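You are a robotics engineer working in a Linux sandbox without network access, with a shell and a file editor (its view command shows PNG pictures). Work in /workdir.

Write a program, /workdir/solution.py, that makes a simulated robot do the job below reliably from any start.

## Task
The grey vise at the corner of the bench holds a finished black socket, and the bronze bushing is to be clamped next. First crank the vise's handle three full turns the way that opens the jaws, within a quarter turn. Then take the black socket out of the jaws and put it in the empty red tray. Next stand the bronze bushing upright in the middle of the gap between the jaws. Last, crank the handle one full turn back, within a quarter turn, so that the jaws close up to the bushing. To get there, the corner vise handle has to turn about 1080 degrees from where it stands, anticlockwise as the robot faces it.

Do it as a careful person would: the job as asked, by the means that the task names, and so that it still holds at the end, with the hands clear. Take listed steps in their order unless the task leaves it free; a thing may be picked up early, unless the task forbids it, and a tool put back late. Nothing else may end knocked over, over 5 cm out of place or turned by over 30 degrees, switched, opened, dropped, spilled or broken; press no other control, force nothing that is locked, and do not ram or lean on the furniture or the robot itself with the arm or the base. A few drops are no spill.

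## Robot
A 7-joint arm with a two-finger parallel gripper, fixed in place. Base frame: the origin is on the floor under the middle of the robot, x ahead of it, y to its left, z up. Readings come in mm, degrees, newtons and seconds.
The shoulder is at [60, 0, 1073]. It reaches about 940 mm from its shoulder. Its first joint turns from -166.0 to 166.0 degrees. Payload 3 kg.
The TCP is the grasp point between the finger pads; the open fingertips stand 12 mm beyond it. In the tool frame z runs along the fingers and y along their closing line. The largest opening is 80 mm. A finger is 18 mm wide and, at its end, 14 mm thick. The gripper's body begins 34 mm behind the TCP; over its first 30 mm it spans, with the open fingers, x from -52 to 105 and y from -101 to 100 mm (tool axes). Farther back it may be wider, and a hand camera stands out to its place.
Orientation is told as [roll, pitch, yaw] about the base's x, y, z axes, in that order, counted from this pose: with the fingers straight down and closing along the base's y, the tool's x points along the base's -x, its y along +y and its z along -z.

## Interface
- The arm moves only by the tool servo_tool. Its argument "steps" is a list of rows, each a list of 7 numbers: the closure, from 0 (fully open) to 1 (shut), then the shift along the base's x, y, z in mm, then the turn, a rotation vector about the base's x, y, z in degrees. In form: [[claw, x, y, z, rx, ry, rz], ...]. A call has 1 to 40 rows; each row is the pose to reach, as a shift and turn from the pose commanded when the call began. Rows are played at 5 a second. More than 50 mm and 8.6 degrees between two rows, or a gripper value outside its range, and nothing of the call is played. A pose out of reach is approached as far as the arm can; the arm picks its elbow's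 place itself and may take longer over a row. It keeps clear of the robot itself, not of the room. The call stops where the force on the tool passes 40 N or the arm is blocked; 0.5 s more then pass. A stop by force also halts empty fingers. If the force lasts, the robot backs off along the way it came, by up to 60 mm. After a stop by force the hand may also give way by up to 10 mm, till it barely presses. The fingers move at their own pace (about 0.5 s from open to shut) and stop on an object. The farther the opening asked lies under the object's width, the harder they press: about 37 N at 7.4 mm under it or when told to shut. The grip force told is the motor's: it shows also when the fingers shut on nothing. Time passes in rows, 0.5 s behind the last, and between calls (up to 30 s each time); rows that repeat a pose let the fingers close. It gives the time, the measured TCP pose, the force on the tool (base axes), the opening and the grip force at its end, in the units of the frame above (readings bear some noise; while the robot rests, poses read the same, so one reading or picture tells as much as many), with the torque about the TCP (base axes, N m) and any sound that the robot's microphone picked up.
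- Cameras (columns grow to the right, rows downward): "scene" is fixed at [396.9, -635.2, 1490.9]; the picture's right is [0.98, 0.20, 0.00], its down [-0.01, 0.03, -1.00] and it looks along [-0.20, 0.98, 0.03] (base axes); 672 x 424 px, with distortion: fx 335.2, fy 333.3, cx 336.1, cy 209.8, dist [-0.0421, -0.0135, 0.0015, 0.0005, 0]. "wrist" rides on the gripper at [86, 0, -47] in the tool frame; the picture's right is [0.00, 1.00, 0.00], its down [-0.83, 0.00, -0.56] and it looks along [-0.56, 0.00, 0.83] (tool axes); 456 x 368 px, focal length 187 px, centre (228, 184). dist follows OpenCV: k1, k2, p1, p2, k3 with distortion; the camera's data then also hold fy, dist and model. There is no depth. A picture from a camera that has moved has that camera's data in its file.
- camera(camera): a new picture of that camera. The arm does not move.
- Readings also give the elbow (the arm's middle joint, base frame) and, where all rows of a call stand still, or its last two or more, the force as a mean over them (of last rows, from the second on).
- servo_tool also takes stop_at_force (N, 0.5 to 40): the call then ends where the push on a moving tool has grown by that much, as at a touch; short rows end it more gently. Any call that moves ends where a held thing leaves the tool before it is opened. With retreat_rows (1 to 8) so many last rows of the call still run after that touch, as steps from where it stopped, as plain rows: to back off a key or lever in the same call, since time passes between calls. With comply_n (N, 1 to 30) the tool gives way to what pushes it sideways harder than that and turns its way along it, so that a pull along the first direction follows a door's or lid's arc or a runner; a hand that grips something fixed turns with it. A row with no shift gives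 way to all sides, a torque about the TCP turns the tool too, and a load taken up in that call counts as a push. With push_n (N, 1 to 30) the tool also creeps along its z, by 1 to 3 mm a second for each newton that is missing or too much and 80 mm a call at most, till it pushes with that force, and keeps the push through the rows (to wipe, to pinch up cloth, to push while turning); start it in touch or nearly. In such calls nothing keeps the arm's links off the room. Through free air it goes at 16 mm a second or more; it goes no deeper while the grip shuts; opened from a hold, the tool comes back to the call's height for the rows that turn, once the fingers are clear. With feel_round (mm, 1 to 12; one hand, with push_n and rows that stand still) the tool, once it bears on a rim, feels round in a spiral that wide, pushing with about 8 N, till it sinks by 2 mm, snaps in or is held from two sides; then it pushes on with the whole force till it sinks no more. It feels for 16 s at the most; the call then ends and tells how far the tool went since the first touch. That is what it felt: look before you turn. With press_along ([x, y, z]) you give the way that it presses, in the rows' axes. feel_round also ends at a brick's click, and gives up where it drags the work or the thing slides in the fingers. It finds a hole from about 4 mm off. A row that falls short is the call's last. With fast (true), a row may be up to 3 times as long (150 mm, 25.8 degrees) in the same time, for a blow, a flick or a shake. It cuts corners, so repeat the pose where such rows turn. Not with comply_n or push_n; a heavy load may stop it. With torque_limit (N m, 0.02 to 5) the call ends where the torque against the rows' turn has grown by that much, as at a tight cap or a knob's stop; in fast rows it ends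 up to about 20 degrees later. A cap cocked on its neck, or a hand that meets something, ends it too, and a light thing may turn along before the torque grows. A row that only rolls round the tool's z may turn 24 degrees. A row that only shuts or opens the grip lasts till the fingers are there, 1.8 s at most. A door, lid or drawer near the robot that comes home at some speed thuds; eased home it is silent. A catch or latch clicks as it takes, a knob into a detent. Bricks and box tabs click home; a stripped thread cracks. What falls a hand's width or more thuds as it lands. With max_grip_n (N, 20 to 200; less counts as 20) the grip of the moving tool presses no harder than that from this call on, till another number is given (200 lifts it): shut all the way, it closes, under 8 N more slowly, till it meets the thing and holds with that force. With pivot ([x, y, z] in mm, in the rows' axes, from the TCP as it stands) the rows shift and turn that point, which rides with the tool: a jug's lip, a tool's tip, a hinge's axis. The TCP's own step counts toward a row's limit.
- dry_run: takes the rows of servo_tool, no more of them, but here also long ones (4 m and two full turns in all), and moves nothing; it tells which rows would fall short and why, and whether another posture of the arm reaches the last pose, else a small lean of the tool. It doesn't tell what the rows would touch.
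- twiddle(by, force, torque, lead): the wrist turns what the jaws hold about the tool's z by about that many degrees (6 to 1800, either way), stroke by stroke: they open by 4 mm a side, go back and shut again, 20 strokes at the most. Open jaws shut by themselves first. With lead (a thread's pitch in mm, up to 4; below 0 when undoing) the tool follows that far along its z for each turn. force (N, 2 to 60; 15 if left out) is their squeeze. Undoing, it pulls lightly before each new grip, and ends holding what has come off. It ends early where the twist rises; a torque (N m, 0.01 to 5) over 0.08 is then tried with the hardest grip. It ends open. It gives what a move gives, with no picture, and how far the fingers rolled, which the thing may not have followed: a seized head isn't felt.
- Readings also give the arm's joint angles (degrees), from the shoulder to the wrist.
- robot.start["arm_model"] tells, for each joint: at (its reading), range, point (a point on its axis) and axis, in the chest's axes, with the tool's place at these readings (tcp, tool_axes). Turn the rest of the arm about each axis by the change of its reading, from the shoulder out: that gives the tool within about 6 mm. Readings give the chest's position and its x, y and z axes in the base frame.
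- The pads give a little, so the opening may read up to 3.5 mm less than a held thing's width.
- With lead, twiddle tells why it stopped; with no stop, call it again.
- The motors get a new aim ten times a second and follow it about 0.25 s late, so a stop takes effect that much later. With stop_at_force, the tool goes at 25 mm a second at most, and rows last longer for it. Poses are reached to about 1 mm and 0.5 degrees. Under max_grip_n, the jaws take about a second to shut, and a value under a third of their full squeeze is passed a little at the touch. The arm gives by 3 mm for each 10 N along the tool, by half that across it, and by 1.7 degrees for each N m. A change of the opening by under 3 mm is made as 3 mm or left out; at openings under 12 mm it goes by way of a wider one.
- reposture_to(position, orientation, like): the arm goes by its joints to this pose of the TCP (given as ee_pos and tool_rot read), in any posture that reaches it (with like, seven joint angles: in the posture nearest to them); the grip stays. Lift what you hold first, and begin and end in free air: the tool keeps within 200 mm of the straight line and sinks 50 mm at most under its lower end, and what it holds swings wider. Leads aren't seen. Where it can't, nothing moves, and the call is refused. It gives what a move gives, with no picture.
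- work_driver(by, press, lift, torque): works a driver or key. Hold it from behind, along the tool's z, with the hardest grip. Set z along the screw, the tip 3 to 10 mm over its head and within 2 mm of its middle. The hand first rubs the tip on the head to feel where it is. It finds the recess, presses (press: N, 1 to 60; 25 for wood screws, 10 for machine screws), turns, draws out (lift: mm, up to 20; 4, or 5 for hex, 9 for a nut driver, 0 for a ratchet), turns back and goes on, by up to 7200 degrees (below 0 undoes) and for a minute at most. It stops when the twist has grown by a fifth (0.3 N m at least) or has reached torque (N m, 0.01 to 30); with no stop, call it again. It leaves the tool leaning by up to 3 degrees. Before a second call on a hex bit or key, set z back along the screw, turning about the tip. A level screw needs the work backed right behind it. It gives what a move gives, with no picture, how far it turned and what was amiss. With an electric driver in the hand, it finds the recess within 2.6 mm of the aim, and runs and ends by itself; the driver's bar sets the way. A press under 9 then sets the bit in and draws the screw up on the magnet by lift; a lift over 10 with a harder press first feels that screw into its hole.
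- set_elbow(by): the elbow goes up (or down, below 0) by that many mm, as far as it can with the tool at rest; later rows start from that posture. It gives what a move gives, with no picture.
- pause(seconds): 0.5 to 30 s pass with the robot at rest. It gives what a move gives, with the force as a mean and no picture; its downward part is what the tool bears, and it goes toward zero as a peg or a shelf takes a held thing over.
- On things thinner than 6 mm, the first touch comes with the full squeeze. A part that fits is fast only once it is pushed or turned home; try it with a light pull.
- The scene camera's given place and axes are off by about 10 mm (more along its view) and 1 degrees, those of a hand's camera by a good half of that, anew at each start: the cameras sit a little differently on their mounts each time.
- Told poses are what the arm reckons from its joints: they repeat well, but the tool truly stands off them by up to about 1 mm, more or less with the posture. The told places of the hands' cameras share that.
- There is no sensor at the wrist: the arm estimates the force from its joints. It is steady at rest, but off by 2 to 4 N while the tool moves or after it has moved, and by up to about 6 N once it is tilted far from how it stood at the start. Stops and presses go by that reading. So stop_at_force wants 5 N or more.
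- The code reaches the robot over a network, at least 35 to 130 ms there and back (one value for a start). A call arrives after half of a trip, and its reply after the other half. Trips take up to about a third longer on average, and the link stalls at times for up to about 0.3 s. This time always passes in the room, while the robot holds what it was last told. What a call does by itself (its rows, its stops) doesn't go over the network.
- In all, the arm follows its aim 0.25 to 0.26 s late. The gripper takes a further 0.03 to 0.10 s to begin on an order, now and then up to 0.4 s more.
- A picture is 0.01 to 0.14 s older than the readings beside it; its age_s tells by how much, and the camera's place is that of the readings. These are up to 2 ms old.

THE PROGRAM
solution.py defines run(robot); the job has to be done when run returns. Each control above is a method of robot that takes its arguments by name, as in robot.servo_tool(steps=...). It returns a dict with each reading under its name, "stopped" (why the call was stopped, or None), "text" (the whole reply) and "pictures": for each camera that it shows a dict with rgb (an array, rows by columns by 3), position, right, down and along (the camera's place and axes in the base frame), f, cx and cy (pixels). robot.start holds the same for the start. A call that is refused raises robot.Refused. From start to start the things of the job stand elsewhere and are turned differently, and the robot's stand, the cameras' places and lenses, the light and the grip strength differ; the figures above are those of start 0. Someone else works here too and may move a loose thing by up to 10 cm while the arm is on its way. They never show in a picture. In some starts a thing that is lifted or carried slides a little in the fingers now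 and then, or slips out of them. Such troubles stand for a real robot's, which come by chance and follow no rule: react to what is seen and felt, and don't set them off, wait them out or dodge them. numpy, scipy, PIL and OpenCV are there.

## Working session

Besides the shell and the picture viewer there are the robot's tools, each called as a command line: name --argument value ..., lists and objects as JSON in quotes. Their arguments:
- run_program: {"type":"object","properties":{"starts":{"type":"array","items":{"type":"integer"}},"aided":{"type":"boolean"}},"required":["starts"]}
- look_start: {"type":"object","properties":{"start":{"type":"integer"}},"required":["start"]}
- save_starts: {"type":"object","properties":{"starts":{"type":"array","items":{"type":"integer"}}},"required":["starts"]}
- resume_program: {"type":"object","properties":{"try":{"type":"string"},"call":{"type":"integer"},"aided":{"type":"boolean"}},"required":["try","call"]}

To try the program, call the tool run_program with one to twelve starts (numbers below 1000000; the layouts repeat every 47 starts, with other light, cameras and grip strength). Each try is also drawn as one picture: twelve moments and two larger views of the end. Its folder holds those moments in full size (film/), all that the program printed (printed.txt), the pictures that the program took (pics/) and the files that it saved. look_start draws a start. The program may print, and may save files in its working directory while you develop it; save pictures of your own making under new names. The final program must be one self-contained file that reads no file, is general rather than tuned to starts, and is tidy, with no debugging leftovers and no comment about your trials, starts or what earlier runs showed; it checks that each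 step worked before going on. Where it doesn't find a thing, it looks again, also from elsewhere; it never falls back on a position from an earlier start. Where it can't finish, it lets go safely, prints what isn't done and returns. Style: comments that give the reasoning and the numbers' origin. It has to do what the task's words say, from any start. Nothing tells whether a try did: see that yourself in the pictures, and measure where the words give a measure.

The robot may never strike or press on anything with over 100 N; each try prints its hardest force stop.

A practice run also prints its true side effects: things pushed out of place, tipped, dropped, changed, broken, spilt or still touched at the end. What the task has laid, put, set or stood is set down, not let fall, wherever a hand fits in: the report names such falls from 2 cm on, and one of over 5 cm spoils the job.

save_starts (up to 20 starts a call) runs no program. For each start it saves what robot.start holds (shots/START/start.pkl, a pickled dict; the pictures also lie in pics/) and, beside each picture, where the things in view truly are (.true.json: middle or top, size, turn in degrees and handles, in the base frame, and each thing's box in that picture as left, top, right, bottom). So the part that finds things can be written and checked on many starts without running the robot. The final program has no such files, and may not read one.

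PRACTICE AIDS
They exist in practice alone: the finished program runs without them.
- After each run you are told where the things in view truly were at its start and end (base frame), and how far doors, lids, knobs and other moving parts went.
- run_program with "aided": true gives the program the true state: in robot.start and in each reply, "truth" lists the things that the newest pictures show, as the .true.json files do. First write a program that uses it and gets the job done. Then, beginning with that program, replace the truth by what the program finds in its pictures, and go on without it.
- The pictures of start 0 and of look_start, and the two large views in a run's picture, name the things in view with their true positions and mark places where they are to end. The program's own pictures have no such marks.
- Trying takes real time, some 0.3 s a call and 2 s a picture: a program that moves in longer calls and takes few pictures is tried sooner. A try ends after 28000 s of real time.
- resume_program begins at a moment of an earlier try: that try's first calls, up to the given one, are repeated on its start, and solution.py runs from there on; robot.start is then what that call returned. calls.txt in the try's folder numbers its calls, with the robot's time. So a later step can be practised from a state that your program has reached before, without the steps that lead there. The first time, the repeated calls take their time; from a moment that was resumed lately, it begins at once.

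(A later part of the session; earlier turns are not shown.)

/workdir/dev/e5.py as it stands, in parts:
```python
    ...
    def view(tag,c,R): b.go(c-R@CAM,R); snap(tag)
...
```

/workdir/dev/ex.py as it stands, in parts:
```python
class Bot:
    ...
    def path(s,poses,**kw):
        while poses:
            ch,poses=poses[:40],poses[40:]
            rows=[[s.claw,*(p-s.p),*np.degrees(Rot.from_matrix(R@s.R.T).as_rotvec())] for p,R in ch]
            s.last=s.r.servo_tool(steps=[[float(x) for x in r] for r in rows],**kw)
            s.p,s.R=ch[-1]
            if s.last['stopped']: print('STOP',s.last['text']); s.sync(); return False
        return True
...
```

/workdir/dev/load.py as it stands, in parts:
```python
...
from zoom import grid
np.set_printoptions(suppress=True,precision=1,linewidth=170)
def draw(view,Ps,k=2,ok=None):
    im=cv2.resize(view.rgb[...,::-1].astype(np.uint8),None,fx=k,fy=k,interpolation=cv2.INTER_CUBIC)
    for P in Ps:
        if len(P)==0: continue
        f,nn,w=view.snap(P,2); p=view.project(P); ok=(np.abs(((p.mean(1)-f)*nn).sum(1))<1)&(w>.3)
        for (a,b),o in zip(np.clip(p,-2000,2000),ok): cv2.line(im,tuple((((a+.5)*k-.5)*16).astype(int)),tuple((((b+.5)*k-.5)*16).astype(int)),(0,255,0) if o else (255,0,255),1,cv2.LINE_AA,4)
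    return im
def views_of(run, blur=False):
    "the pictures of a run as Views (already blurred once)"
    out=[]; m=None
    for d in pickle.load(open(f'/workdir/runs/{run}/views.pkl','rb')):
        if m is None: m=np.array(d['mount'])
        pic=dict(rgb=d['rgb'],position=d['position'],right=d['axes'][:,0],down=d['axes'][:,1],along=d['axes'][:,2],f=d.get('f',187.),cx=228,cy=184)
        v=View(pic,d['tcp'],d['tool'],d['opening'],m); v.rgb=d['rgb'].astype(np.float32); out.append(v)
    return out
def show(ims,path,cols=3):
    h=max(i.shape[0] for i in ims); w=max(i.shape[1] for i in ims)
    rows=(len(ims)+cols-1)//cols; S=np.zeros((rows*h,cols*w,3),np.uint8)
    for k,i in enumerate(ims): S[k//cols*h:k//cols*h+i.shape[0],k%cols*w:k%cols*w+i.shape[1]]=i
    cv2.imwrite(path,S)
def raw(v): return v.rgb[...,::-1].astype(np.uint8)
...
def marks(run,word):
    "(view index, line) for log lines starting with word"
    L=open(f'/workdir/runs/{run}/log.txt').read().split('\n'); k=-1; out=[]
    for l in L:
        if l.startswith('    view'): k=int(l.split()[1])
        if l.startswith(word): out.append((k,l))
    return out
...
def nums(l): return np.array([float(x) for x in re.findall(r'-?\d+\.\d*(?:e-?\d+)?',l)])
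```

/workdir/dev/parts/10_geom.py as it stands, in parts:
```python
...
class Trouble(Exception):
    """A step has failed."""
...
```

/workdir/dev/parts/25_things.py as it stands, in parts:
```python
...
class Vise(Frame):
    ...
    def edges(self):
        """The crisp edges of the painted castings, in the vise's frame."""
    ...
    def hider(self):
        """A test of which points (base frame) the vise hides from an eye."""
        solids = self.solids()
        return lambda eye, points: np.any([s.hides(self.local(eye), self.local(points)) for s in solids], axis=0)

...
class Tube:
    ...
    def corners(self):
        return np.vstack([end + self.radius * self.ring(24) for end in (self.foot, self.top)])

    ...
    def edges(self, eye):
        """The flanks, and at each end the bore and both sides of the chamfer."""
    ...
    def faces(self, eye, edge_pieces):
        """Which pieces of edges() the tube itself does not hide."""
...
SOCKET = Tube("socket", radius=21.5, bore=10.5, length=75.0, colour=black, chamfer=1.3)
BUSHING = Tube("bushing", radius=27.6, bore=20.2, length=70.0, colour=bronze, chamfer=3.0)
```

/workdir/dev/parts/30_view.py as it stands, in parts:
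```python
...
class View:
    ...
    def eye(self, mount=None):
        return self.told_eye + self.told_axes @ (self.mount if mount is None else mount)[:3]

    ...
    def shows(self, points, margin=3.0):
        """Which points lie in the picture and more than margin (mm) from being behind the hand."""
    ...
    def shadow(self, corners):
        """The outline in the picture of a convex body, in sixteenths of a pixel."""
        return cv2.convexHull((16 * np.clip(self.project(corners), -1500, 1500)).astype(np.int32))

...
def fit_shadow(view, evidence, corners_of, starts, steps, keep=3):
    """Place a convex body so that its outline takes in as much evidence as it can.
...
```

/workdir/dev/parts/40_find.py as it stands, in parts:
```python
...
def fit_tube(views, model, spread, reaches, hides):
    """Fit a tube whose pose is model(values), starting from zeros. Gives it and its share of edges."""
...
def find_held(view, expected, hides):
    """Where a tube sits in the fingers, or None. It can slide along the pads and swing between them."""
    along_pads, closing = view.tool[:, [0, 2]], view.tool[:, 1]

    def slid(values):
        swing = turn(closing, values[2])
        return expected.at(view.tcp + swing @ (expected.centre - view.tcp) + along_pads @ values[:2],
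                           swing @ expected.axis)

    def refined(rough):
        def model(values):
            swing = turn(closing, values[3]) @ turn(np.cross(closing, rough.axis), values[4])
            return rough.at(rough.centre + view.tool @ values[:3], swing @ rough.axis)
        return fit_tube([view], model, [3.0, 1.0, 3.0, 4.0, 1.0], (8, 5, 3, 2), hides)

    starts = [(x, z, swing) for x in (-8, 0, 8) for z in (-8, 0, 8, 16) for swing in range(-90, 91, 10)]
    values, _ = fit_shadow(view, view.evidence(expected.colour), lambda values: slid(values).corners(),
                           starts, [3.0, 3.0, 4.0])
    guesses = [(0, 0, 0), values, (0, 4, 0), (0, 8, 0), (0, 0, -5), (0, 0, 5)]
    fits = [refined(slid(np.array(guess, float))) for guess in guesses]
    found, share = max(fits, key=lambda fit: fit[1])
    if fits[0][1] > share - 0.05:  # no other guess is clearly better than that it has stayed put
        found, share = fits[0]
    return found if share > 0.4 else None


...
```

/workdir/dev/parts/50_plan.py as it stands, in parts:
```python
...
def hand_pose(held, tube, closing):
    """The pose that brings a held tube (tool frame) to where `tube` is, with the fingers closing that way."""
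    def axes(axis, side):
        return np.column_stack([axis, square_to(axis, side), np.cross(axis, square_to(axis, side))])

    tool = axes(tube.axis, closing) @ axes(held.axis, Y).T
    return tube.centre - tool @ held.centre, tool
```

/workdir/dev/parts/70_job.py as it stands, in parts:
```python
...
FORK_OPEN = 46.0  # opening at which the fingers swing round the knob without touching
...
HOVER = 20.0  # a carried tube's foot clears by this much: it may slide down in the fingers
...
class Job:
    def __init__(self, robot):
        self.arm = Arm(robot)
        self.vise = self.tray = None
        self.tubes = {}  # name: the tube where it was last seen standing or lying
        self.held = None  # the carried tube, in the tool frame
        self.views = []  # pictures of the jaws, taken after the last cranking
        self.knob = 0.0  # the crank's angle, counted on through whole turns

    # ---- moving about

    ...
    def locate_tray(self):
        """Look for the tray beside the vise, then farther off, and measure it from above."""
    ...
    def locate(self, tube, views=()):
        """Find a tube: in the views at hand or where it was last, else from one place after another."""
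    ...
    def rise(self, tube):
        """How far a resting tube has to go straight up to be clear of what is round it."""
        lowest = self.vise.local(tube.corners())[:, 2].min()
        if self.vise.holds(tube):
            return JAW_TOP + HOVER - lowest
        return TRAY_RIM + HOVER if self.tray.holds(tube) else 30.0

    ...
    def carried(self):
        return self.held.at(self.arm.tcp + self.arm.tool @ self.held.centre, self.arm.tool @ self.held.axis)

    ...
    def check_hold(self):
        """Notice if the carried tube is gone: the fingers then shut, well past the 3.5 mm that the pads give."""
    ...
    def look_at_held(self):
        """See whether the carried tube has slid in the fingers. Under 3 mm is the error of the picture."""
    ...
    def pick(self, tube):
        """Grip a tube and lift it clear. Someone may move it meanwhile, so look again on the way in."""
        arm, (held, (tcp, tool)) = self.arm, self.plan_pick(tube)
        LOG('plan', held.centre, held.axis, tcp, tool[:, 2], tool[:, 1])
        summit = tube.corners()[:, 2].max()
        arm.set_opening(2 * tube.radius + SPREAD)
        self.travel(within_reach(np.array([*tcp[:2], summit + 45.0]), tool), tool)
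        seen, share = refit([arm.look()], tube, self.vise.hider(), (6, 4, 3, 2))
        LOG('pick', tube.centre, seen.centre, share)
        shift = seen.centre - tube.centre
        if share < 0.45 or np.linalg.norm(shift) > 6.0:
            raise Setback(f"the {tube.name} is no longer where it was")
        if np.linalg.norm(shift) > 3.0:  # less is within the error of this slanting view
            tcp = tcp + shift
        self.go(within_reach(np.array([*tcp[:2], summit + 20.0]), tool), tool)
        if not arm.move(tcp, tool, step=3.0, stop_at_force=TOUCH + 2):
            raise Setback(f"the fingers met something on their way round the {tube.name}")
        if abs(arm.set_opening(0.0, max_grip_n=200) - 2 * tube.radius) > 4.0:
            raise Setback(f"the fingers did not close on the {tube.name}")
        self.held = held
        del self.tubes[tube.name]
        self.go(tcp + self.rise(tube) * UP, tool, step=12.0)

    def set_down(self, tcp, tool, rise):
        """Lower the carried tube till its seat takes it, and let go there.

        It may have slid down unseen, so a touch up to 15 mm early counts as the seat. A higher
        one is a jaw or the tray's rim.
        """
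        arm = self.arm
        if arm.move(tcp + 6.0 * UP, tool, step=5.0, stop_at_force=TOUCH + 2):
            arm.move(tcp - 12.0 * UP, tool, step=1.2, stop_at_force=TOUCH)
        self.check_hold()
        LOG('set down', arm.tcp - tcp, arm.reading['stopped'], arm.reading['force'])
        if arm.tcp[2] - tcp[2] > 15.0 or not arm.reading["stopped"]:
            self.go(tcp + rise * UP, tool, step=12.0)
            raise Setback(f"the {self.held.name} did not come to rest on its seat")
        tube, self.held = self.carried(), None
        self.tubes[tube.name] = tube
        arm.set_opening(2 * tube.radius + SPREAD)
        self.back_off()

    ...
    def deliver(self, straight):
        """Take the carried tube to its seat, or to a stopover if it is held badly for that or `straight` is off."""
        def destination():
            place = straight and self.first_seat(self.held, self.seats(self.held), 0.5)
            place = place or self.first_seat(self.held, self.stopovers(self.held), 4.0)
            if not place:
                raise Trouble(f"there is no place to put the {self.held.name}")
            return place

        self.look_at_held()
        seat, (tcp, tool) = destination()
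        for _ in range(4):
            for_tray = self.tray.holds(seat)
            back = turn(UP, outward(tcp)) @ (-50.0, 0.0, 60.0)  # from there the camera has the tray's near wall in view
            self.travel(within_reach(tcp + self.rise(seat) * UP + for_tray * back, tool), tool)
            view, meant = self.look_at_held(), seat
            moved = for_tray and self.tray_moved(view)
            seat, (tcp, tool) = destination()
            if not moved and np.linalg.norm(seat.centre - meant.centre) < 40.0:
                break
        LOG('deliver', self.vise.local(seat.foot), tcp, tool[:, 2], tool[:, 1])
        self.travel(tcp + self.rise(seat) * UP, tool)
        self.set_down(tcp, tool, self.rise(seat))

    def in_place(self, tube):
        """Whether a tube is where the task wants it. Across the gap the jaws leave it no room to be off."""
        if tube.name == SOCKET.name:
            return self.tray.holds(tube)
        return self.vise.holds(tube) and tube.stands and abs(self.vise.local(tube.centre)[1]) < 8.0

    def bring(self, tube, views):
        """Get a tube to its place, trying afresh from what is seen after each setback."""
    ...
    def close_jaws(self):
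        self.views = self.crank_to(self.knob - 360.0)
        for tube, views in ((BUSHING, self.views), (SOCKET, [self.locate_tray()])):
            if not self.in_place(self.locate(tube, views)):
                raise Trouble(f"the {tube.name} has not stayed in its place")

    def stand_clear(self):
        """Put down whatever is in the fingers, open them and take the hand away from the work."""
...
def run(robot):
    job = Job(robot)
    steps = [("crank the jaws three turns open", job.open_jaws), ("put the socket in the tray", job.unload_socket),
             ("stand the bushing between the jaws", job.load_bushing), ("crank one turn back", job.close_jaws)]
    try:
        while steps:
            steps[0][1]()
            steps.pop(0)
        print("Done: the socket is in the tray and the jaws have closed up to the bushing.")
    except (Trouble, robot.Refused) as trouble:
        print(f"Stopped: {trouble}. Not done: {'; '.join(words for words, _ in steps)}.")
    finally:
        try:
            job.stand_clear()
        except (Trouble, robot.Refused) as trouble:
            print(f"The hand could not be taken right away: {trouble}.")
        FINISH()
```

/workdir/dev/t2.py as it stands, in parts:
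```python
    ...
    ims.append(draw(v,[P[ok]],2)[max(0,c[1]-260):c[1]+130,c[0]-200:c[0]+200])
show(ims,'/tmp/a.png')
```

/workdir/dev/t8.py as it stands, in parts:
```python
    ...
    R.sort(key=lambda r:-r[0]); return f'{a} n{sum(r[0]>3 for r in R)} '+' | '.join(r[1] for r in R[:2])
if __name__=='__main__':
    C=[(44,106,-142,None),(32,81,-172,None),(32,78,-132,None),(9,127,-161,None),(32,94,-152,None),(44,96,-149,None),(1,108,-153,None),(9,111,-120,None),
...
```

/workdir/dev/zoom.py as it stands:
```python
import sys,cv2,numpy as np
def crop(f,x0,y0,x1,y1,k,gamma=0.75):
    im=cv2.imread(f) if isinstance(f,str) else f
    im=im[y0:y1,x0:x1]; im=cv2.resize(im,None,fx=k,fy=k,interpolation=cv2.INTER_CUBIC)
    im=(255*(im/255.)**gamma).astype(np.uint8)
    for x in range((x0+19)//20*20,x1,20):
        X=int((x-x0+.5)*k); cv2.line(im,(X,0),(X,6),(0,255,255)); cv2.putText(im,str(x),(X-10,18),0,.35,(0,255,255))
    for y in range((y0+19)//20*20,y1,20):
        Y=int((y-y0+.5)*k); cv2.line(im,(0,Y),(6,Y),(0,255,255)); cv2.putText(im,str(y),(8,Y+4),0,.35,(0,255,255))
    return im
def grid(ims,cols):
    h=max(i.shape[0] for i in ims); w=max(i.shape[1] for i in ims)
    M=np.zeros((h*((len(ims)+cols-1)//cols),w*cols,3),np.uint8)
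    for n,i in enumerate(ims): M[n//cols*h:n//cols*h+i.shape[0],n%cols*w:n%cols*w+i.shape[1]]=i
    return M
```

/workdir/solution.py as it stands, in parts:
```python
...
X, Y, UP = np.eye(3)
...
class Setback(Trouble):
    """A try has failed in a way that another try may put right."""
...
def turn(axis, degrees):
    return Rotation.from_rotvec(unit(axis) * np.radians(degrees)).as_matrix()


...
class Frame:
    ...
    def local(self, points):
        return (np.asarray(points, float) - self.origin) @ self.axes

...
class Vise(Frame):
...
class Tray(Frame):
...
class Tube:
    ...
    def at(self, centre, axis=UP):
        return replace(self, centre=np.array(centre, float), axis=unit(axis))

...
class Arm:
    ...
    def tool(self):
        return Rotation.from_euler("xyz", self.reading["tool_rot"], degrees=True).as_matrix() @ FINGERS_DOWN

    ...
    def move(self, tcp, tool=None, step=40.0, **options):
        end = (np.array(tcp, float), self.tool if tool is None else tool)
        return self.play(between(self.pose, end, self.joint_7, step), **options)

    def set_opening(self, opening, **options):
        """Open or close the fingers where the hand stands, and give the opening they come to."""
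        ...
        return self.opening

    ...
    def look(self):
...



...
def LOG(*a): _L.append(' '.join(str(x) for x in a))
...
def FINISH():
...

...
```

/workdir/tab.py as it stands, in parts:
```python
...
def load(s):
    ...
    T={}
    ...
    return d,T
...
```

```bash
cd /workdir/runs; sed -n 1,5p 013_start423010/calls.txt; grep -n "" 013_start423010/calls.txt | sed -n 68,84p | cut -c1-170; grep -nE '^(vise|gap|knob|tray)' 013_start423010/log.txt | cut -c1-260;  grep -nE -B4 '^gap' 013_start423010/log.txt | cut -c1-160 | head
```

```text
1 1.4 s servo_tool
2 2.6 s servo_tool
3 8.4 s servo_tool
4 10.5 s servo_tool
5 10.6 s camera
68:68 153.0 s camera
69:69 156.9 s servo_tool
70:70 160.3 s reposture_to
71:71 162.3 s servo_tool
72:72 162.5 s camera
73:73 164.3 s servo_tool
74:74 164.4 s camera
75:75 166.4 s servo_tool
76:76 166.5 s camera
77:77 171.2 s servo_tool
78:78 177.2 s servo_tool
79:79 177.3 s camera
80:80 178.3 s servo_tool
81:81 181.7 s servo_tool
82:82 183.4 s servo_tool
83:83 186.0 s servo_tool
84:84 186.1 s camera
21:vise Vise(origin=array([810.52, 220.89, 899.19]), yaw=np.float64(0.03887353892126756), gap=np.float64(46.33135372517493)) 0.9365942028985508 [-3.39 -1.73  9.78  0.26  0.02  0.14] -0.01017698523656918 0.8106060606060606
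28:knob -0.01017698523656918 0.1911920350456171 0.6590909090909091
49:knob 1079.9898230147635 -0.07610447118284469 0.6590909090909091
56:gap 64.33025493374248 64.18211101777791 0.9285714285714286 1079.9238955288172
59:tray Tray(origin=array([898.3 , -79.32, 899.19]), yaw=np.float64(-1.0))
77:tray again Tray(origin=array([898.3 , -79.32, 899.19]), yaw=np.float64(-1.0)) Tray(origin=array([900.52, -79.79, 899.19]), yaw=np.float64(0.0))
87:tray Tray(origin=array([899.2 , -79.23, 899.19]), yaw=np.float64(0.0))
125:knob 1079.9238955288172 -0.034998221658582906 0.7613636363636364
138:knob 719.9238955288172 -0.28572478754497865 0.7840909090909091
145:gap 58.32676126180311 58.01153442298 0.9457364341085271 719.714275212455
148:tray Tray(origin=array([899.49, -78.72, 899.19]), yaw=np.float64(0.0))
52-    t162.3 p[715.1, 220.7, 1151.0] e0.4 F[-0.5, 1.7, 0.8] w46.2 g0.0 q[10, 8, 10, 108, -24, 32, -144]   
53-    view 12
54-    t164.3 p[786.7, 101.1, 1191.8] e0.6 F[0.3, 2.3, -0.5] w46.2 g0.1 q[1, 14, 8, 96, -11, 36, -164]   
55-    view 13
56:gap 64.33025493374248 64.18211101777791 0.9285714285714286 1079.9238955288172
--
141-    t327.6 p[717.5, 219.8, 1151.5] e1.1 F[0.5, 0.9, 0.7] w46.2 g0.1 q[7, 8, 13, 108, -24, 32, -144]   
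142-    view 28
143-    t329.5 p[787.5, 101.6, 1191.4] e0.8 F[-0.2, 0.8, 1.0] w46.2 g0.1 q[-2, 14, 11, 96, -13, 37, -164]   
144-    view 29
```

```bash
cd /workdir/dev; python3 - <<'E'
p='parts/70_job.py'; s=open(p).read()
s=s.replace('''        self.knob = 0.0  # the crank's angle, counted on through whole turns
''','''        self.knob = 0.0  # the crank's angle, counted on through whole turns
        self.missed_at = np.full(3, np.inf)  # where a close look last failed to show a tube
''')
s=s.replace('''        if share < 0.45 or np.linalg.norm(shift) > 6.0:
            raise Setback(f"the {tube.name} is no longer where it was")
        if np.linalg.norm(shift) > 3.0:  # less is within the error of this slanting view
            tcp = tcp + shift
''','''        if share < 0.45 or np.linalg.norm(shift) > 6.0:
            # If a new search has found it at the same spot, it is this close look that errs.
            if np.linalg.norm(tube.centre - self.missed_at) > 3.0:
                self.missed_at = tube.centre
                raise Setback(f"the {tube.name} is no longer where it was")
        elif np.linalg.norm(shift) > 3.0:  # less is within the error of this slanting view
            tcp = tcp + shift
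''')
open(p,'w').write(s)
E
cat > h_base.py <<'E'

# ---- practice harness: restores the state of an earlier try and injects faults
def restore(robot, origin, yaw, gap, mount, knob):
    j = Job(robot); j.vise = Vise(np.array(origin), yaw, gap); j.arm.mount[:] = mount; j.knob = knob
    j.arm.set_opening(FORK_OPEN); j.views = [j.arm.look()]
    return j
def say(*a): print(*a); LOG('###', *a)
def drop(j):
    "lets the held thing fall, as a slip would, without telling the job"
    j.arm.robot.servo_tool(steps=[[0.0] + [0.0] * 6] * 5); j.arm.set_opening(0.0); say('injected: drop at', j.vise.local(j.carried().foot))
def inject(j, plans):
    "plans: per tube name a list of faults, one for each pick"
    real_pick, real_plan, real_go = j.pick, j.plan_pick, j.go
    def pick(tube):
        fault = plans[tube.name].pop(0) if plans[tube.name] else ('none',)
        say('pick', tube.name, j.vise.local(tube.centre), tube.axis, fault)
        j.plan_pick, j.go = real_plan, real_go
        if fault[0] == 'moved':
            tube = tube.at(tube.centre + j.vise.axes @ fault[1]); j.tubes[tube.name] = tube
        if fault[0] == 'slide':  # the true grip is shallower and swung, the job believes the planned one
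            def plan(t):
                held, (tcp, tool) = real_plan(t)
                return held, (tcp + fault[1] * UP, turn(tool[:, 1], fault[2]) @ tool)
            j.plan_pick = plan
        if fault[0] == 'slip':
            def go(tcp, tool=None, step=40.):
                if j.held is not None and j.go is go:
                    j.go = real_go; j.arm.move(j.arm.tcp + fault[1] * UP, step=12.); drop(j)
                real_go(tcp, tool, step)
            j.go = go
        real_pick(tube)
        if fault[0] == 'topple':
            j.arm.move(j.arm.tcp + j.vise.axes @ fault[1], turn(j.vise.axes @ fault[2], fault[3]) @ j.arm.tool, step=12.); drop(j); j.check_hold()
        if len(fault) > 3 and fault[0] == 'slide':
            j.tray = Tray(j.tray.origin + j.vise.axes @ fault[3], j.tray.yaw); say('injected: stale tray')
    j.pick = pick
def finish(j, steps):
    try:
        for s in steps: s()
        say('finished')
    except Trouble as e: say('TROUBLE', e)
    finally:
        try: j.stand_clear()
        finally: FINISH()
E
cat > h1.py <<'E'
def run(robot):
    j = restore(robot, [810.52, 220.89, 899.19], 0.039, 64.33, [-3.39, -1.73, 9.78, 0.26, 0.02, 0.14], 1079.92)
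    inject(j, {'socket': [('slip', 25.), ('slide', 5., 8., np.array([-50., 60, 0]))],
               'bushing': [('moved', np.array([40., -45, 0])), ('slip', 30.), ('slide', 6., -12.)]})
    finish(j, [j.unload_socket, j.load_bushing])
E
cat parts/[1-8]*.py h_base.py h1.py > ../solution.py; python3 -m py_compile ../solution.py
```

```text
(no output)
```

resume_program --try "013_start423010" --call 74

```text
start 423010: the program ran to its end; ended at 304 s after 75 calls; force stops 0; side effects: bronze bushing was dropped, not set down; picture: runs/015_start423010/film.png
truly, at the start (base frame, mm): corner vise handle middle [662.0, 220.0, 962.0], turned to 2790.0 degrees (shut 0.0, open 5760.0); impact socket middle [785.0, 220.0, 1035.0], turned 0.0 degrees; scrap tray top [900.0, -80.0, 904.0], turned 90.0 degrees; bronze bushing middle [833.0, 76.0, 935.0], turned -102.0 degrees; corner vise jaw middle [761.0, 220.0, 999.0], slid to 46.5 (shut 0.0, open 96.0)
truly, at the end (base frame, mm): corner vise handle middle [644.0, 220.0, 962.0], turned to 3869.7 degrees (shut 0.0, open 5760.0); impact socket middle [902.0, -84.0, 941.0], turned -9.0 degrees; scrap tray top [902.0, -89.0, 904.0], turned 87.0 degrees; bronze bushing middle [1017.0, 169.0, 928.0], turned -20.0 degrees; corner vise jaws top [788.0, 220.0, 1000.0], turned 0.0 degrees; corner vise jaw middle [743.0, 220.0, 999.0], slid to 64.5 (shut 0.0, open 96.0)
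truly, parts that move: corner vise handle turns from 0 (shut) to 5760 (open) degrees: 2790 at the start, 2789.8 to 3869.7 on the way, 3869.7 at the end; corner vise jaw slides from 0 (shut) to 96 (open) mm: 46.5 at the start, 46.5 to 64.5 on the way, 64.5 at the end
pick socket [-43.    -0.68 135.83] [0. 0. 1.] ('slip', 25.0)
injected: drop at [-43.02  -0.57 123.01]
pick bushing [  21.87 -144.09   35.14] [0. 0. 1.] ('moved', array([ 40., -45.,   0.]))
Trying again: the bushing is no longer where it was.
pick bushing [  21.96 -144.28   35.06] [0. 0. 1.] ('slip', 30.0)
injected: drop at [  21.8  -144.96   30.11]
Trying again: the bushing slipped out of the fingers.
pick bushing [205.83 -50.46  27.69] [ 0.34  0.94 -0.  ] ('slide', 6.0, -12.0)
TROUBLE there is no way to grip the bushing where it is
```

```bash
cd /workdir/runs; ls | tail -2; grep -v '^    ' 015*/log.txt | cut -c1-200
```

```text
014_start6002
015_start423010
tray Tray(origin=array([898.2 , -79.76, 899.19]), yaw=np.float64(0.0))
standing bushing 0.8163265306122449 [  21.86 -144.02    0.04]
standing socket 0.8064516129032258 [-43.    -0.68  98.33]
located socket [ 767.52  220.18 1035.02] [-43.    -0.68  98.33]
### pick socket [-43.    -0.68 135.83] [0. 0. 1.] ('slip', 25.0)
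plan [ 7.77  0.   18.  ] [-0.3   0.   -0.95] [ 769.52  220.18 1054.52] [ 0.3   0.   -0.95] [-0.  1.  0.]
pick [ 767.52  220.18 1035.02] [ 766.07  220.37 1035.72] 0.9387755102040817
### injected: drop at [-43.02  -0.57 123.01]
held [ 7.77  0.   18.  ] [-0.3   0.   -0.95] (array([12.51, -0.06, 20.8 ]), array([-0.27, -0.02, -0.96]))
held [12.51 -0.06 20.8 ] [-0.27 -0.02 -0.96] (array([15.07, -0.15, 30.06]), array([-0.33, -0.  , -0.94]))
tray again Tray(origin=array([898.2 , -79.76, 899.19]), yaw=np.float64(0.0)) Tray(origin=array([899.98, -79.09, 899.19]), yaw=np.float64(0.0))
deliver [  87.47 -300.71    4.  ] [902.59 -80.12 974.03] [ 0.32 -0.04 -0.94] [ 0.13  0.99 -0.  ]
set down [ 0.11 -0.38 14.37] stopped in row 14: the force on the tool changed by as much as was asked; the commanded pose now lies on the row's line, as far along as the tool got [-1.4, 0.2, -2.6]
tray Tray(origin=array([897.63, -79.25, 899.19]), yaw=np.float64(0.0))
standing socket 0.8105263157894737 [  89.72 -300.3     4.14]
located socket [900.45 -79.35 940.83] [  89.72 -300.3     4.14]
standing bushing 0.9027777777777778 [  21.87 -144.09    0.14]
located bushing [832.49  76.82 934.33] [  21.87 -144.09    0.14]
### pick bushing [  21.87 -144.09   35.14] [0. 0. 1.] ('moved', array([ 40., -45.,   0.]))
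plan [ 2.95  0.   16.74] [-0.17  0.   -0.98] [872.52  31.85 951.33] [ 0.17  0.   -0.98] [0. 1. 0.]
pick [872.52  31.85 934.33] [869.93  31.57 934.53] 0.2
standing bushing 0.8020833333333334 [  21.96 -144.28    0.06]
located bushing [832.58  76.62 934.25] [  21.96 -144.28    0.06]
### pick bushing [  21.96 -144.28   35.06] [0. 0. 1.] ('slip', 30.0)
plan [ 2.95  0.   16.74] [-0.17  0.   -0.98] [832.58  76.62 951.25] [ 0.07  0.16 -0.98] [-0.92  0.38  0.  ]
pick [832.58  76.62 934.25] [832.8   76.7  934.75] 0.9213483146067416
### injected: drop at [  21.8  -144.96   30.11]
held [ 2.95  0.   16.74] [-0.17  0.   -0.98] (array([11.97,  0.6 , 45.38]), array([-0.17, -0.  , -0.99]))
standing bushing 0.0 None
standing bushing 0.0 None
standing bushing 0.0 None
standing bushing 0.46464646464646464 [ 179.61 -115.24   -0.04]
standing bushing 0.3877551020408163 [171.64 -65.22   0.01]
standing bushing 0.0 None
lying? bushing 0.42391304347826086 [227.1  -37.09  27.67] [ 0.86  0.51 -0.  ]
lying? bushing 0.3258426966292135 [204.09 -63.83  27.65] [ 1.    0.05 -0.01]
lying? bushing 0.8222222222222222 [205.59 -51.1   27.66] [ 0.34  0.94 -0.01]
lying 0.8125 [0.9100425231960165, 0.9336019667648296] [205.83 -50.46  27.69] [ 0.34  0.94 -0.  ]
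located bushing [1016.38  170.57  926.88] [193.91 -83.36  27.71]
### pick bushing [205.83 -50.46  27.69] [ 0.34  0.94 -0.  ] ('slide', 6.0, -12.0)
### TROUBLE there is no way to grip the bushing where it is
```

```bash
cd /workdir/dev; cat > t9.py <<'E'
from load import *
run='015_start423010'; V=views_of(run); vise=Vise(np.array([810.52, 220.89, 899.19]), 0.039, 64.33)
ims=[]
for (k,l),T in zip(marks(run,'held'),(SOCKET,SOCKET,BUSHING)):
    n=nums(l); v=V[k]; h=T.at(v.tcp+v.tool@n[6:9],v.tool@n[9:12]); P=h.edges(v.eye()); P=P[h.faces(v.eye(),P)&v.shows(P).all(1)]
    ims.append(draw(v,[P],2)[200:736,200:720])
print(marks(run,'lying ')); k=marks(run,'lying ')[0][0]; ims.append(raw(V[k]))
show(ims,'/tmp/a.png',2)
E
python3 t9.py; grep -A12 'injected: drop' ../runs/015*/log.txt | grep -E '^    t|###' | cut -c1-210
```

```text
[(18, 'lying 0.8125 [0.9100425231960165, 0.9336019667648296] [205.83 -50.46  27.69] [ 0.34  0.94 -0.  ]')]
### injected: drop at [-43.02  -0.57 123.01]
    t192.1 p[769.2, 220.1, 1156.5] e0.4 F[0.6, 0.3, -6.7] w43.7 g35.9 q[27, 25, -12, 77, 0, 62, 17]   
    t193.6 p[769.2, 220.1, 1156.3] e0.2 F[0.4, 0.4, -6.7] w43.7 g36.3 q[27, 25, -12, 77, 0, 62, 17]   
    t197.2 p[840.1, -74.4, 1156.6] e0.4 F[-0.6, 1.0, -5.1] w43.7 g36.7 q[2, 37, -13, 58, 9, 70, -9]   
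    t198.7 p[839.6, -73.6, 1094.3] e1.0 F[0.8, 0.9, -4.1] w43.7 g35.7 q[3, 36, -13, 69, 9, 60, -10]   
    t200.9 p[903.6, -80.8, 1043.2] e1.5 F[-1.0, 1.0, -4.8] w43.7 g36.7 q[0, 55, -13, 45, 11, 62, -1]   
    t204.5 p[902.7, -80.5, 988.4] e8.4 F[-1.4, 0.2, -2.6] w43.7 g35.8 q[1, 55, -12, 53, 11, 54, -2] {'stop_at_force': 10.0} stopped in row 14: the force on the tool changed by as much as was asked; the commande
### injected: drop at [  21.8  -144.96   30.11]
    t262.0 p[832.7, 76.3, 981.3] e0.3 F[1.3, -1.4, 0.3] w53.6 g35.6 q[1, 46, 4, 65, 7, 65, -66]   
    t265.2 p[803.7, 74.9, 1172.1] e9.0 F[0.3, 0.3, 0.2] w0.0 g25.6 q[1, 40, 5, 47, 6, 89, -63]  stopped in row 10: the held thing left the tool; the commanded pose is now the measured one ['stopped in row 10: t
    t269.9 p[794.0, 74.0, 1201.6] e0.6 F[-0.1, 0.7, 0.1] w79.2 g0.0 q[1, 39, 5, 43, 6, 93, -63]   
    t271.1 p[769.8, 71.3, 1242.3] e0.2 F[0.1, 0.0, -0.9] w79.2 g0.1 q[0, 34, 5, 45, 6, 96, -62]   
    t276.6 p[757.9, 71.3, 1151.9] e0.7 F[0.2, 2.1, 2.5] w79.2 g0.0 q[-7, 9, 14, 108, -12, 29, -166]   
    t278.5 p[736.8, 221.3, 1161.5] e0.5 F[0.1, 2.0, 0.8] w79.2 g0.2 q[4, 12, 16, 102, -25, 35, -144]   
```

View /tmp/a.png

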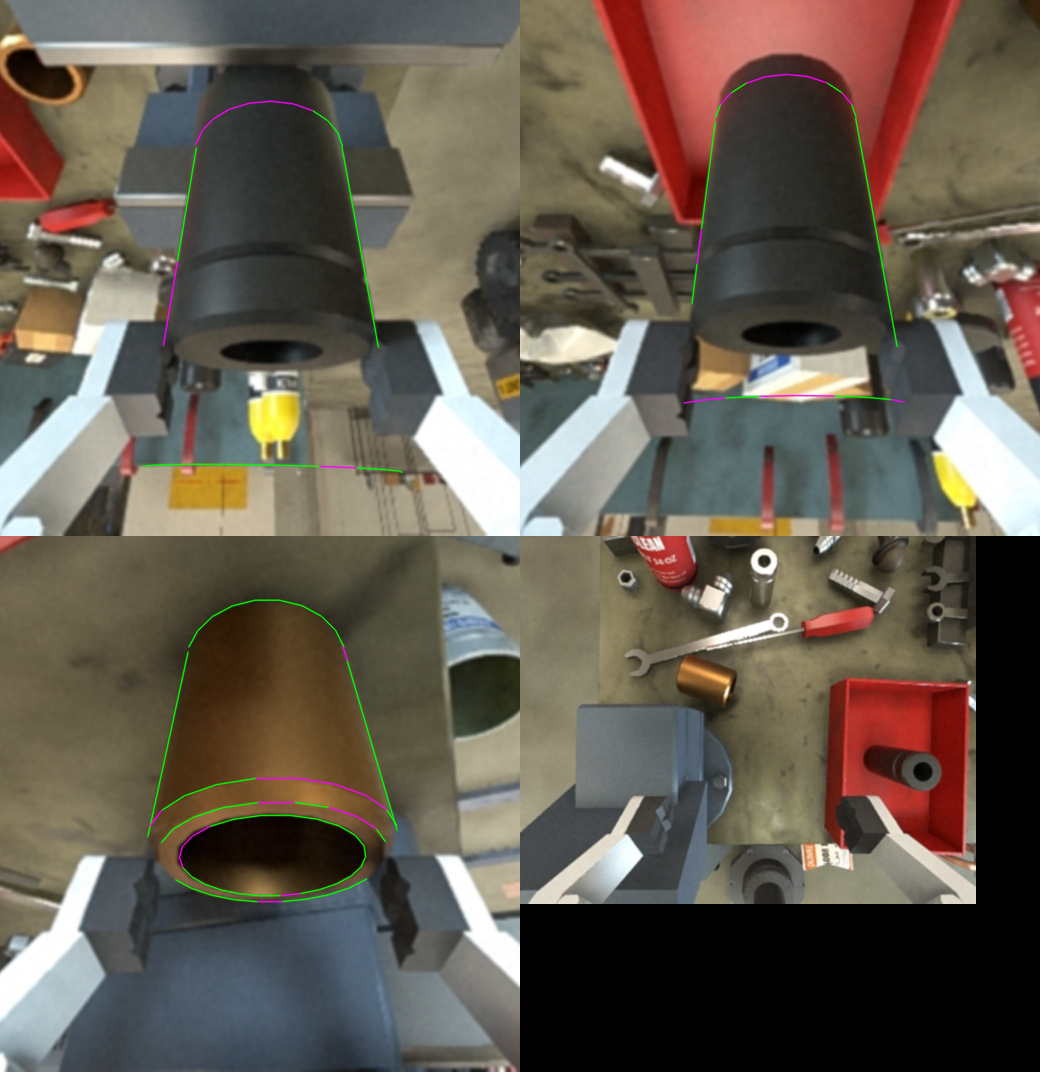

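```bash
cd /workdir/dev; grep -h '^held' ../runs/012_start0/log.txt | head -3; cat > t10.py <<'E'
from load import *
from multiprocessing import Pool
def cases():
    C=[]
    for run in sorted(os.listdir('/workdir/runs')):
        if run[:3] not in ('012','013','015') or not os.path.exists(f'/workdir/runs/{run}/views.pkl'): continue
        M=marks(run,'held'); first={}
        for k,l in M: C.append((run,k,nums(l)[:6]))
    return C
def find2(view, expected, hides, verbose=False):
    along_pads, closing = view.tool[:, [0, 2]], view.tool[:, 1]
    evidence = view.evidence(expected.colour)
    def slid(values):
        swing = turn(closing, values[2])
        return expected.at(view.tcp + swing @ (expected.centre - view.tcp) + along_pads @ values[:2], swing @ expected.axis)
    def refined(rough):
        def model(values):
            swing = turn(closing, values[3]) @ turn(np.cross(closing, rough.axis), values[4])
            return rough.at(rough.centre + view.tool @ values[:3], swing @ rough.axis)
        return fit_tube([view], model, [3.0, 1.0, 3.0, 4.0, 1.0], (8, 5, 3, 2), hides)
    down = -UP @ along_pads
    starts = [(*(slide * down + (x, 0)), swing) for x in (-8, 0, 8) for slide in (-8, 0, 8, 16, 24) for swing in range(-90, 91, 10)]
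    values, _ = fit_shadow(view, evidence, lambda values: slid(values).corners(), starts, [3.0, 3.0, 4.0])
    guesses = [(0, 0, 0), values, (0, 0, -6), (0, 0, 6)] + [(*(slide * down), 0) for slide in np.arange(4.0, 29.0, 4.0)]
    fits = [refined(slid(np.array(guess, float))) for guess in guesses]
    def gain(t):
        inside = cv2.fillConvexPoly(np.zeros(view.rgb.shape[:2], np.uint8), view.shadow(t.corners()), 1, shift=4)
        return float((evidence*inside).sum()), float((evidence*inside).sum()/inside.sum())
    return [(f,s,*gain(f)) for f,s in fits], slid(values)
last={}
def job(c):
    run,k,n=c; V=views_of(run); v=V[k]; T=SOCKET if v.hand and pickle.load(open(f'/workdir/runs/{run}/views.pkl','rb'))[k]['opening']<48 else BUSHING
    l=marks(run,'vise')
    vise=Vise(np.array([810.52, 220.89, 899.19]), 0.039, 64.33) if not l else Vise(nums(l[0][1].replace('float64',''))[:3],nums(l[0][1].replace('float64',''))[3],64.4)
    h=T.at(v.tcp+v.tool@n[:3],v.tool@n[3:6]); F,sh=find2(v,h,vise.hider())
    d=lambda f:(round(float((f.centre-h.centre)[2]),1), round(float(max(np.linalg.norm((f.top-h.top)[:2]),np.linalg.norm((f.foot-h.foot)[:2]))),1))
    return dict(run=run,k=k,name=T.name,shadow=d(sh),fits=[(*d(f),s,g,m) for f,s,g,m in F])
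if __name__=='__main__':
    C=cases(); seen={}
    for i,(run,k,n) in enumerate(C):   # expected pose is the planned one
        key=(run,i-next(j for j,c in enumerate(C) if c[0]==run))
        if key[1]%2==1: C[i]=(run,k,C[i-1][2])
    R=Pool(2).map(job,C); pickle.dump(R,open('/tmp/held.pkl','wb'))
    for r in R:
        F=r['fits']; b=max(F,key=lambda f:f[2]); 
        print(r['run'],r['k'],r['name'][:4],'shadow',r['shadow'],'stay',np.round(F[0],2)[:3],f'{F[0][4]:.2f}','best',np.round(b,2)[:3],f'{b[4]:.2f}')
E
sed -i 's/precision=1/precision=2/' load.py; time python3 t10.py
```

```text
held [11.88  0.05 17.95] [-0.38 -0.   -0.93] None
held [ 3.97  0.31 16.89] [-0.21 -0.01 -0.98] (array([ 2.67,  0.42, 17.92]), array([-0.23, -0.  , -0.97]))
held [ 2.67  0.42 17.92] [-0.23 -0.   -0.97] (array([ 2.56, -0.05, 17.29]), array([-0.22, -0.  , -0.98]))
012_start0 16 sock shadow (-16.6, 23.8) stay [1.6  6.1  0.88] 0.01 best [1.6  6.1  0.88] 0.01
012_start0 20 bush shadow (0.5, 18.3) stay [ 2.   14.4   0.88] 0.33 best [ 1.6  14.6   0.96] 0.34
012_start0 21 bush shadow (-0.3, 5.1) stay [1.   1.3  0.85] 0.33 best [0.6  0.7  0.88] 0.34
012_start10 16 sock shadow (-5.3, 13.8) stay [0.5 1.4 0.8] 0.07 best [0.5 1.4 0.8] 0.07
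012_start10 17 sock shadow (-5.0, 14.8) stay [0.9  1.3  0.86] 0.07 best [0.9  1.3  0.86] 0.07
012_start10 21 bush shadow (-1.0, 2.5) stay [0.1  0.4  0.93] 0.40 best [0.1  0.4  0.93] 0.40
012_start10 22 bush shadow (-2.5, 6.1) stay [-0.    0.8   0.96] 0.38 best [-0.    0.8   0.96] 0.38
012_start11 18 sock shadow (-3.7, 8.3) stay [0.7  2.3  0.86] 0.08 best [-1.6   0.8   0.97] 0.12
012_start11 22 bush shadow (2.3, 14.8) stay [-0.8   2.5   0.34] 0.27 best [ 4.   12.5   0.89] 0.34
012_start11 23 bush shadow (-2.1, 4.7) stay [-0.1   0.3   0.91] 0.39 best [-0.1   0.3   0.91] 0.39
012_start12 16 sock shadow (-6.5, 14.5) stay [-0.7   2.1   0.76] 0.20 best [-0.7   4.    0.79] 0.18
012_start12 17 sock shadow (-6.2, 13.2) stay [0.5 3.9 0.8] 0.17 best [0.5 3.9 0.8] 0.17
012_start12 21 bush shadow (-4.5, 6.3) stay [-1.    1.1   0.81] 0.38 best [-1.    1.1   0.81] 0.38
012_start12 22 bush shadow (-2.8, 6.1) stay [-0.6   0.8   0.92] 0.38 best [-0.6   0.8   0.92] 0.38
012_start16 18 sock shadow (-0.6, 5.7) stay [1.9  4.9  0.97] 0.19 best [1.9  4.9  0.97] 0.19
012_start16 22 bush shadow (6.3, 9.2) stay [-0.6   4.5   0.44] 0.35 best [8.3 5.5 0.9] 0.39
012_start16 23 bush shadow (-2.8, 11.8) stay [0.1  0.7  0.91] 0.32 best [-0.3   1.1   0.97] 0.32
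012_start3 17 sock shadow (-17.4, 27.4) stay [0.4  1.9  0.77] -0.00 best [0.4  1.9  0.77] -0.00
012_start3 23 bush shadow (0.0, 20.4) stay [ 2.5  13.6   0.92] 0.37 best [ 2.5  13.6   0.92] 0.37
012_start3 24 bush shadow (-3.4, 8.1) stay [0.2  0.9  0.76] 0.33 best [0.2  0.9  0.76] 0.33
012_start32 16 sock shadow (-1.1, 6.0) stay [-0.1   1.5   0.81] 0.23 best [-0.1   1.5   0.81] 0.23
012_start32 17 sock shadow (-1.1, 5.8) stay [-0.2   1.2   0.81] 0.23 best [-1.1   1.4   0.84] 0.26
012_start32 23 bush shadow (-0.9, 3.1) stay [0.5  0.6  0.89] 0.37 best [0.5  0.6  0.89] 0.37
012_start32 24 bush shadow (-0.5, 4.2) stay [0.2 0.2 1. ] 0.37 best [0.2 0.2 1. ] 0.37
012_start34 16 sock shadow (-0.5, 2.8) stay [0.9  5.   0.82] 0.23 best [-0.7   3.2   0.93] 0.26
012_start34 20 bush shadow (3.8, 18.8) stay [-0.1   5.1   0.29] 0.24 best [6.9  5.   0.72] 0.26
012_start34 21 bush shadow (-1.7, 7.6) stay [-0.9   1.8   0.97] 0.25 best [-0.9   1.8   0.97] 0.25
012_start5 16 sock shadow (-4.7, 10.3) stay [0.  2.3 0.9] 0.15 best [0.  2.3 0.9] 0.15
012_start5 20 bush shadow (0.7, 21.8) stay [1.9  3.6  0.29] 0.23 best [ 0.8  18.7   0.96] 0.40
012_start5 21 bush shadow (1.7, 3.7) stay [1.6  2.2  0.84] 0.42 best [1.7  2.4  0.85] 0.42
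012_start7 16 sock shadow (-4.2, 11.2) stay [0.6  3.3  0.81] 0.28 best [1.8 2.4 0.9] 0.27
012_start7 20 bush shadow (5.2, 10.3) stay [-1.7   4.8   0.24] 0.26 best [5.8  8.1  0.82] 0.34
012_start7 21 bush shadow (0.5, 4.0) stay [0.2  1.   0.93] 0.39 best [0.2  1.   0.93] 0.39
012_start8 16 sock shadow (-2.7, 6.5) stay [1.4  4.3  0.91] 0.25 best [1.4  4.3  0.91] 0.25
012_start9 16 sock shadow (-1.6, 5.0) stay [0.2  2.8  0.68] 0.30 best [0.8  1.3  0.88] 0.29
012_start9 20 bush shadow (3.9, 14.2) stay [-4.4   4.6   0.32] 0.24 best [6.5  8.1  0.89] 0.29
012_start9 21 bush shadow (-2.1, 8.1) stay [-0.1   0.4   0.89] 0.31 best [-0.2   0.3   0.96] 0.31
013_start141044 16 sock shadow (-0.6, 7.4) stay [1.1 0.5 0.9] 0.22 best [1.1 0.5 0.9] 0.22
013_start141044 17 sock shadow (-0.8, 7.7) stay [0.9  1.   0.83] 0.22 best [0.9  1.   0.83] 0.22
013_start141044 21 bush shadow (-0.7, 9.2) stay [0.5  1.6  0.86] 0.36 best [0.5  1.6  0.86] 0.36
013_start141044 22 bush shadow (0.9, 5.5) stay [0.2  1.5  0.97] 0.37 best [0.2  1.5  0.97] 0.37
013_start235001 16 sock shadow (-3.7, 8.2) stay [1.2  7.1  0.75] 0.09 best [1.5  2.7  0.83] 0.10
013_start235001 17 sock shadow (-3.1, 6.8) stay [1.8  4.6  0.75] 0.10 best [1.8  4.6  0.75] 0.10
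013_start235001 21 bush shadow (-1.2, 3.6) stay [1.   0.3  0.78] 0.39 best [0.8  0.2  0.79] 0.39
013_start235001 22 bush shadow (0.2, 3.9) stay [1.4  1.3  0.82] 0.39 best [0.   1.6  0.93] 0.42
013_start423010 16 sock shadow (-0.2, 1.6) stay [0.1  2.1  0.82] 0.13 best [0.1  2.1  0.82] 0.13
013_start423010 17 sock shadow (-2.9, 8.2) stay [-0.7   1.2   0.86] 0.15 best [1.6  3.   0.89] 0.13
013_start423010 21 bush shadow (-1.1, 2.5) stay [0.4  0.8  0.92] 0.36 best [0.4  0.8  0.92] 0.36
013_start423010 22 bush shadow (-0.1, 4.1) stay [0.4  0.8  0.93] 0.37 best [0.2  0.6  0.96] 0.37
013_start94008 16 sock shadow (-2.1, 6.7) stay [0.9  2.6  0.81] 0.08 best [0.5  1.3  0.83] 0.09
013_start94008 17 sock shadow (-3.3, 8.7) stay [0.2  1.4  0.84] 0.08 best [0.2  1.4  0.84] 0.08
013_start94008 21 bush shadow (-2.4, 12.7) stay [0.9  0.8  0.93] 0.24 best [0.9  0.8  0.93] 0.24
013_start94008 22 bush shadow (-2.2, 12.8) stay [0.7  1.1  0.94] 0.22 best [0.7  1.1  0.97] 0.22
015_start423010 3 sock shadow (-29.7, 1.4) stay [-0.1   4.4   0.52] -0.09 best [-24.6    2.     0.78] 0.21
015_start423010 4 sock shadow (-34.9, 15.3) stay [0.1  3.6  0.57] -0.13 best [-28.3    2.4    0.72] 0.12
015_start423010 10 bush shadow (-32.8, 2.7) stay [-2.4   5.7   0.41] 0.07 best [-29.8    4.1    0.83] 0.43
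real	0m9.508s
user	0m17.272s
sys	0m1.068s
```

```bash
cd /workdir/dev; python3 - <<'E'
def sub(p,a,b):
    s=open(p).read(); assert s.count(a)==1,(p,a,s.count(a)); open(p,'w').write(s.replace(a,b))
p='parts/40_find.py'
sub(p,'''    starts = [(x, z, swing) for x in (-8, 0, 8) for z in (-8, 0, 8, 16) for swing in range(-90, 91, 10)]
''','''    down = -UP @ along_pads  # its weight draws it this way; after 30 mm it is out of the fingers
    starts = [(*(slide * down + (x, 0)), swing)
              for x in (-8, 0, 8) for slide in (-8, 0, 8, 16, 24) for swing in range(-90, 91, 10)]
''')
sub(p,'''    guesses = [(0, 0, 0), values, (0, 4, 0), (0, 8, 0), (0, 0, -5), (0, 0, 5)]
''','''    guesses = [(0, 0, 0), values, (0, 0, -6), (0, 0, 6)] + [(*(slide * down), 0) for slide in range(4, 30, 4)]
''')
p='parts/70_job.py'
sub(p,'''        self.held = held
        del self.tubes[tube.name]
        self.go(tcp + self.rise(tube) * UP, tool, step=12.0)
''','''        self.held = held
        del self.tubes[tube.name]
        self.lift(self.rise(tube))

    def lift(self, rise):
        """Raise the tube just gripped. If it slides towards the fingertips, put it back while its fall would be short."""
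        (tcp, tool), resting, depth = self.arm.pose, self.carried(), self.held.top @ self.held.axis
        self.go(tcp + rise * UP, tool, step=12.0)
        self.look_at_held()
        if self.held.top @ self.held.axis < min(depth - 5.0, 9.0):  # the pads reach 9 mm behind the TCP
            self.set_down(*hand_pose(self.held, resting, tool[:, 1]), rise)
            raise Setback(f"the {resting.name} was sliding out of the fingers")
''')
sub(p,'''        self.look_at_held()
        seat, (tcp, tool) = destination()
        for _ in range(4):''','''        seat, (tcp, tool) = destination()
        for _ in range(4):''')
sub(p,'''        It may have slid down unseen, so a touch up to 15 mm early counts as the seat. A higher
        one is a jaw or the tray's rim.
''','''        It may have slid down unseen, so a touch up to HOVER early counts as the seat. A higher
        one is a jaw or the tray's rim.
''')
sub(p,"if arm.tcp[2] - tcp[2] > 15.0 or","if arm.tcp[2] - tcp[2] > HOVER or")
sub(p,'''        for tube, views in ((BUSHING, self.views), (SOCKET, [self.locate_tray()])):
            if not self.in_place(self.locate(tube, views)):
                raise Trouble(f"the {tube.name} has not stayed in its place")
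''','''        if not self.in_place(self.locate(BUSHING, self.views)):
            raise Trouble("the bushing has not stayed upright between the jaws")
        self.bring(SOCKET, [self.locate_tray()])  # only a look, unless the socket has left the tray
''')
sub(p,'''    except (Trouble, robot.Refused) as trouble:
        print(f"Stopped: {trouble}. Not done: {'; '.join(words for words, _ in steps)}.")
    finally:
        try:
            job.stand_clear()
        except (Trouble, robot.Refused) as trouble:
            print(f"The hand could not be taken right away: {trouble}.")
        FINISH()
''','''    except Exception as trouble:  # whatever it was, the hand must still let go safely
        print(f"Stopped: {trouble}. Not done: {'; '.join(words for words, _ in steps)}.")
    try:
        job.stand_clear()
    except Exception as trouble:
        print(f"The hand could not be taken well clear: {trouble}.")
    FINISH()
''')
E
python3 -c "import pyflakes" ; python3 -c "import pycodestyle"; grep -n 'stopped' ../runs/01[123]*/log.txt | grep -v 'changed by as much' | cut -c1-300 | head; grep -h 'reach' ../runs/01[123]*/log.txt | cut -c1-330 | head -5
```

```text
    t4.2 p[-44.6, 483.2, 1250.5] e0.7 F[0.9, -1.1, 1.6] w80.1 g0.2 q[34, -26, 53, 107, 24, 87, 119]   ["out of reach, approached as far as the arm can: row 6 (row 6: the arm would meet the robot's body; short by 0.0 mm and 8.0 degrees)"]
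    t4.9 p[-44.3, 483.2, 1250.4] e0.8 F[0.6, -0.9, 1.1] w80.1 g0.0 q[34, -26, 53, 107, 24, 87, 119]   ["out of reach, approached as far as the arm can: row 1 (row 1: the arm would meet the robot's body; short by 0.0 mm and 7.0 degrees)"]
    t68.9 p[-280.1, 489.2, 1249.8] e106.3 F[0.7, 0.7, 1.8] w80.0 g0.1 q[163, -19, -38, 128, -30, 18, -158]   ["out of reach, approached as far as the arm can: row 2 (row 2: the arm would meet the robot's body; short by 28.0 mm and 3.0 degrees)"]
    t69.7 p[-279.8, 489.4, 1249.8] e106.7 F[0.7, 0.6, 1.8] w80.0 g0.1 q[163, -19, -38, 128, -30, 18, -158]   ["out of reach, approached as far as the arm can: row 1 (row 1: the arm would meet the robot's body; short by 35.0 mm and 3.0 degrees)"]
    t70.2 p[-279.2, 488.6, 1250.0] e106.7 F[-0.3, 0.7, -1.7] w79.9 g0.0 q[164, -19, -38, 128, -31, 18, -158]   ["out of reach, approached as far as the arm can: row 2 (row 2: the arm would meet the robot's body; short by 28.0 mm and 3.0 degrees)"]Traceback (most recent call last):
  File "<string>", line 1, in <module>
    import pyflakes
ModuleNotFoundError: No module named 'pyflakes'
Traceback (most recent call last):
  File "<string>", line 1, in <module>
    import pycodestyle
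ModuleNotFoundError: No module named 'pycodestyle'
```

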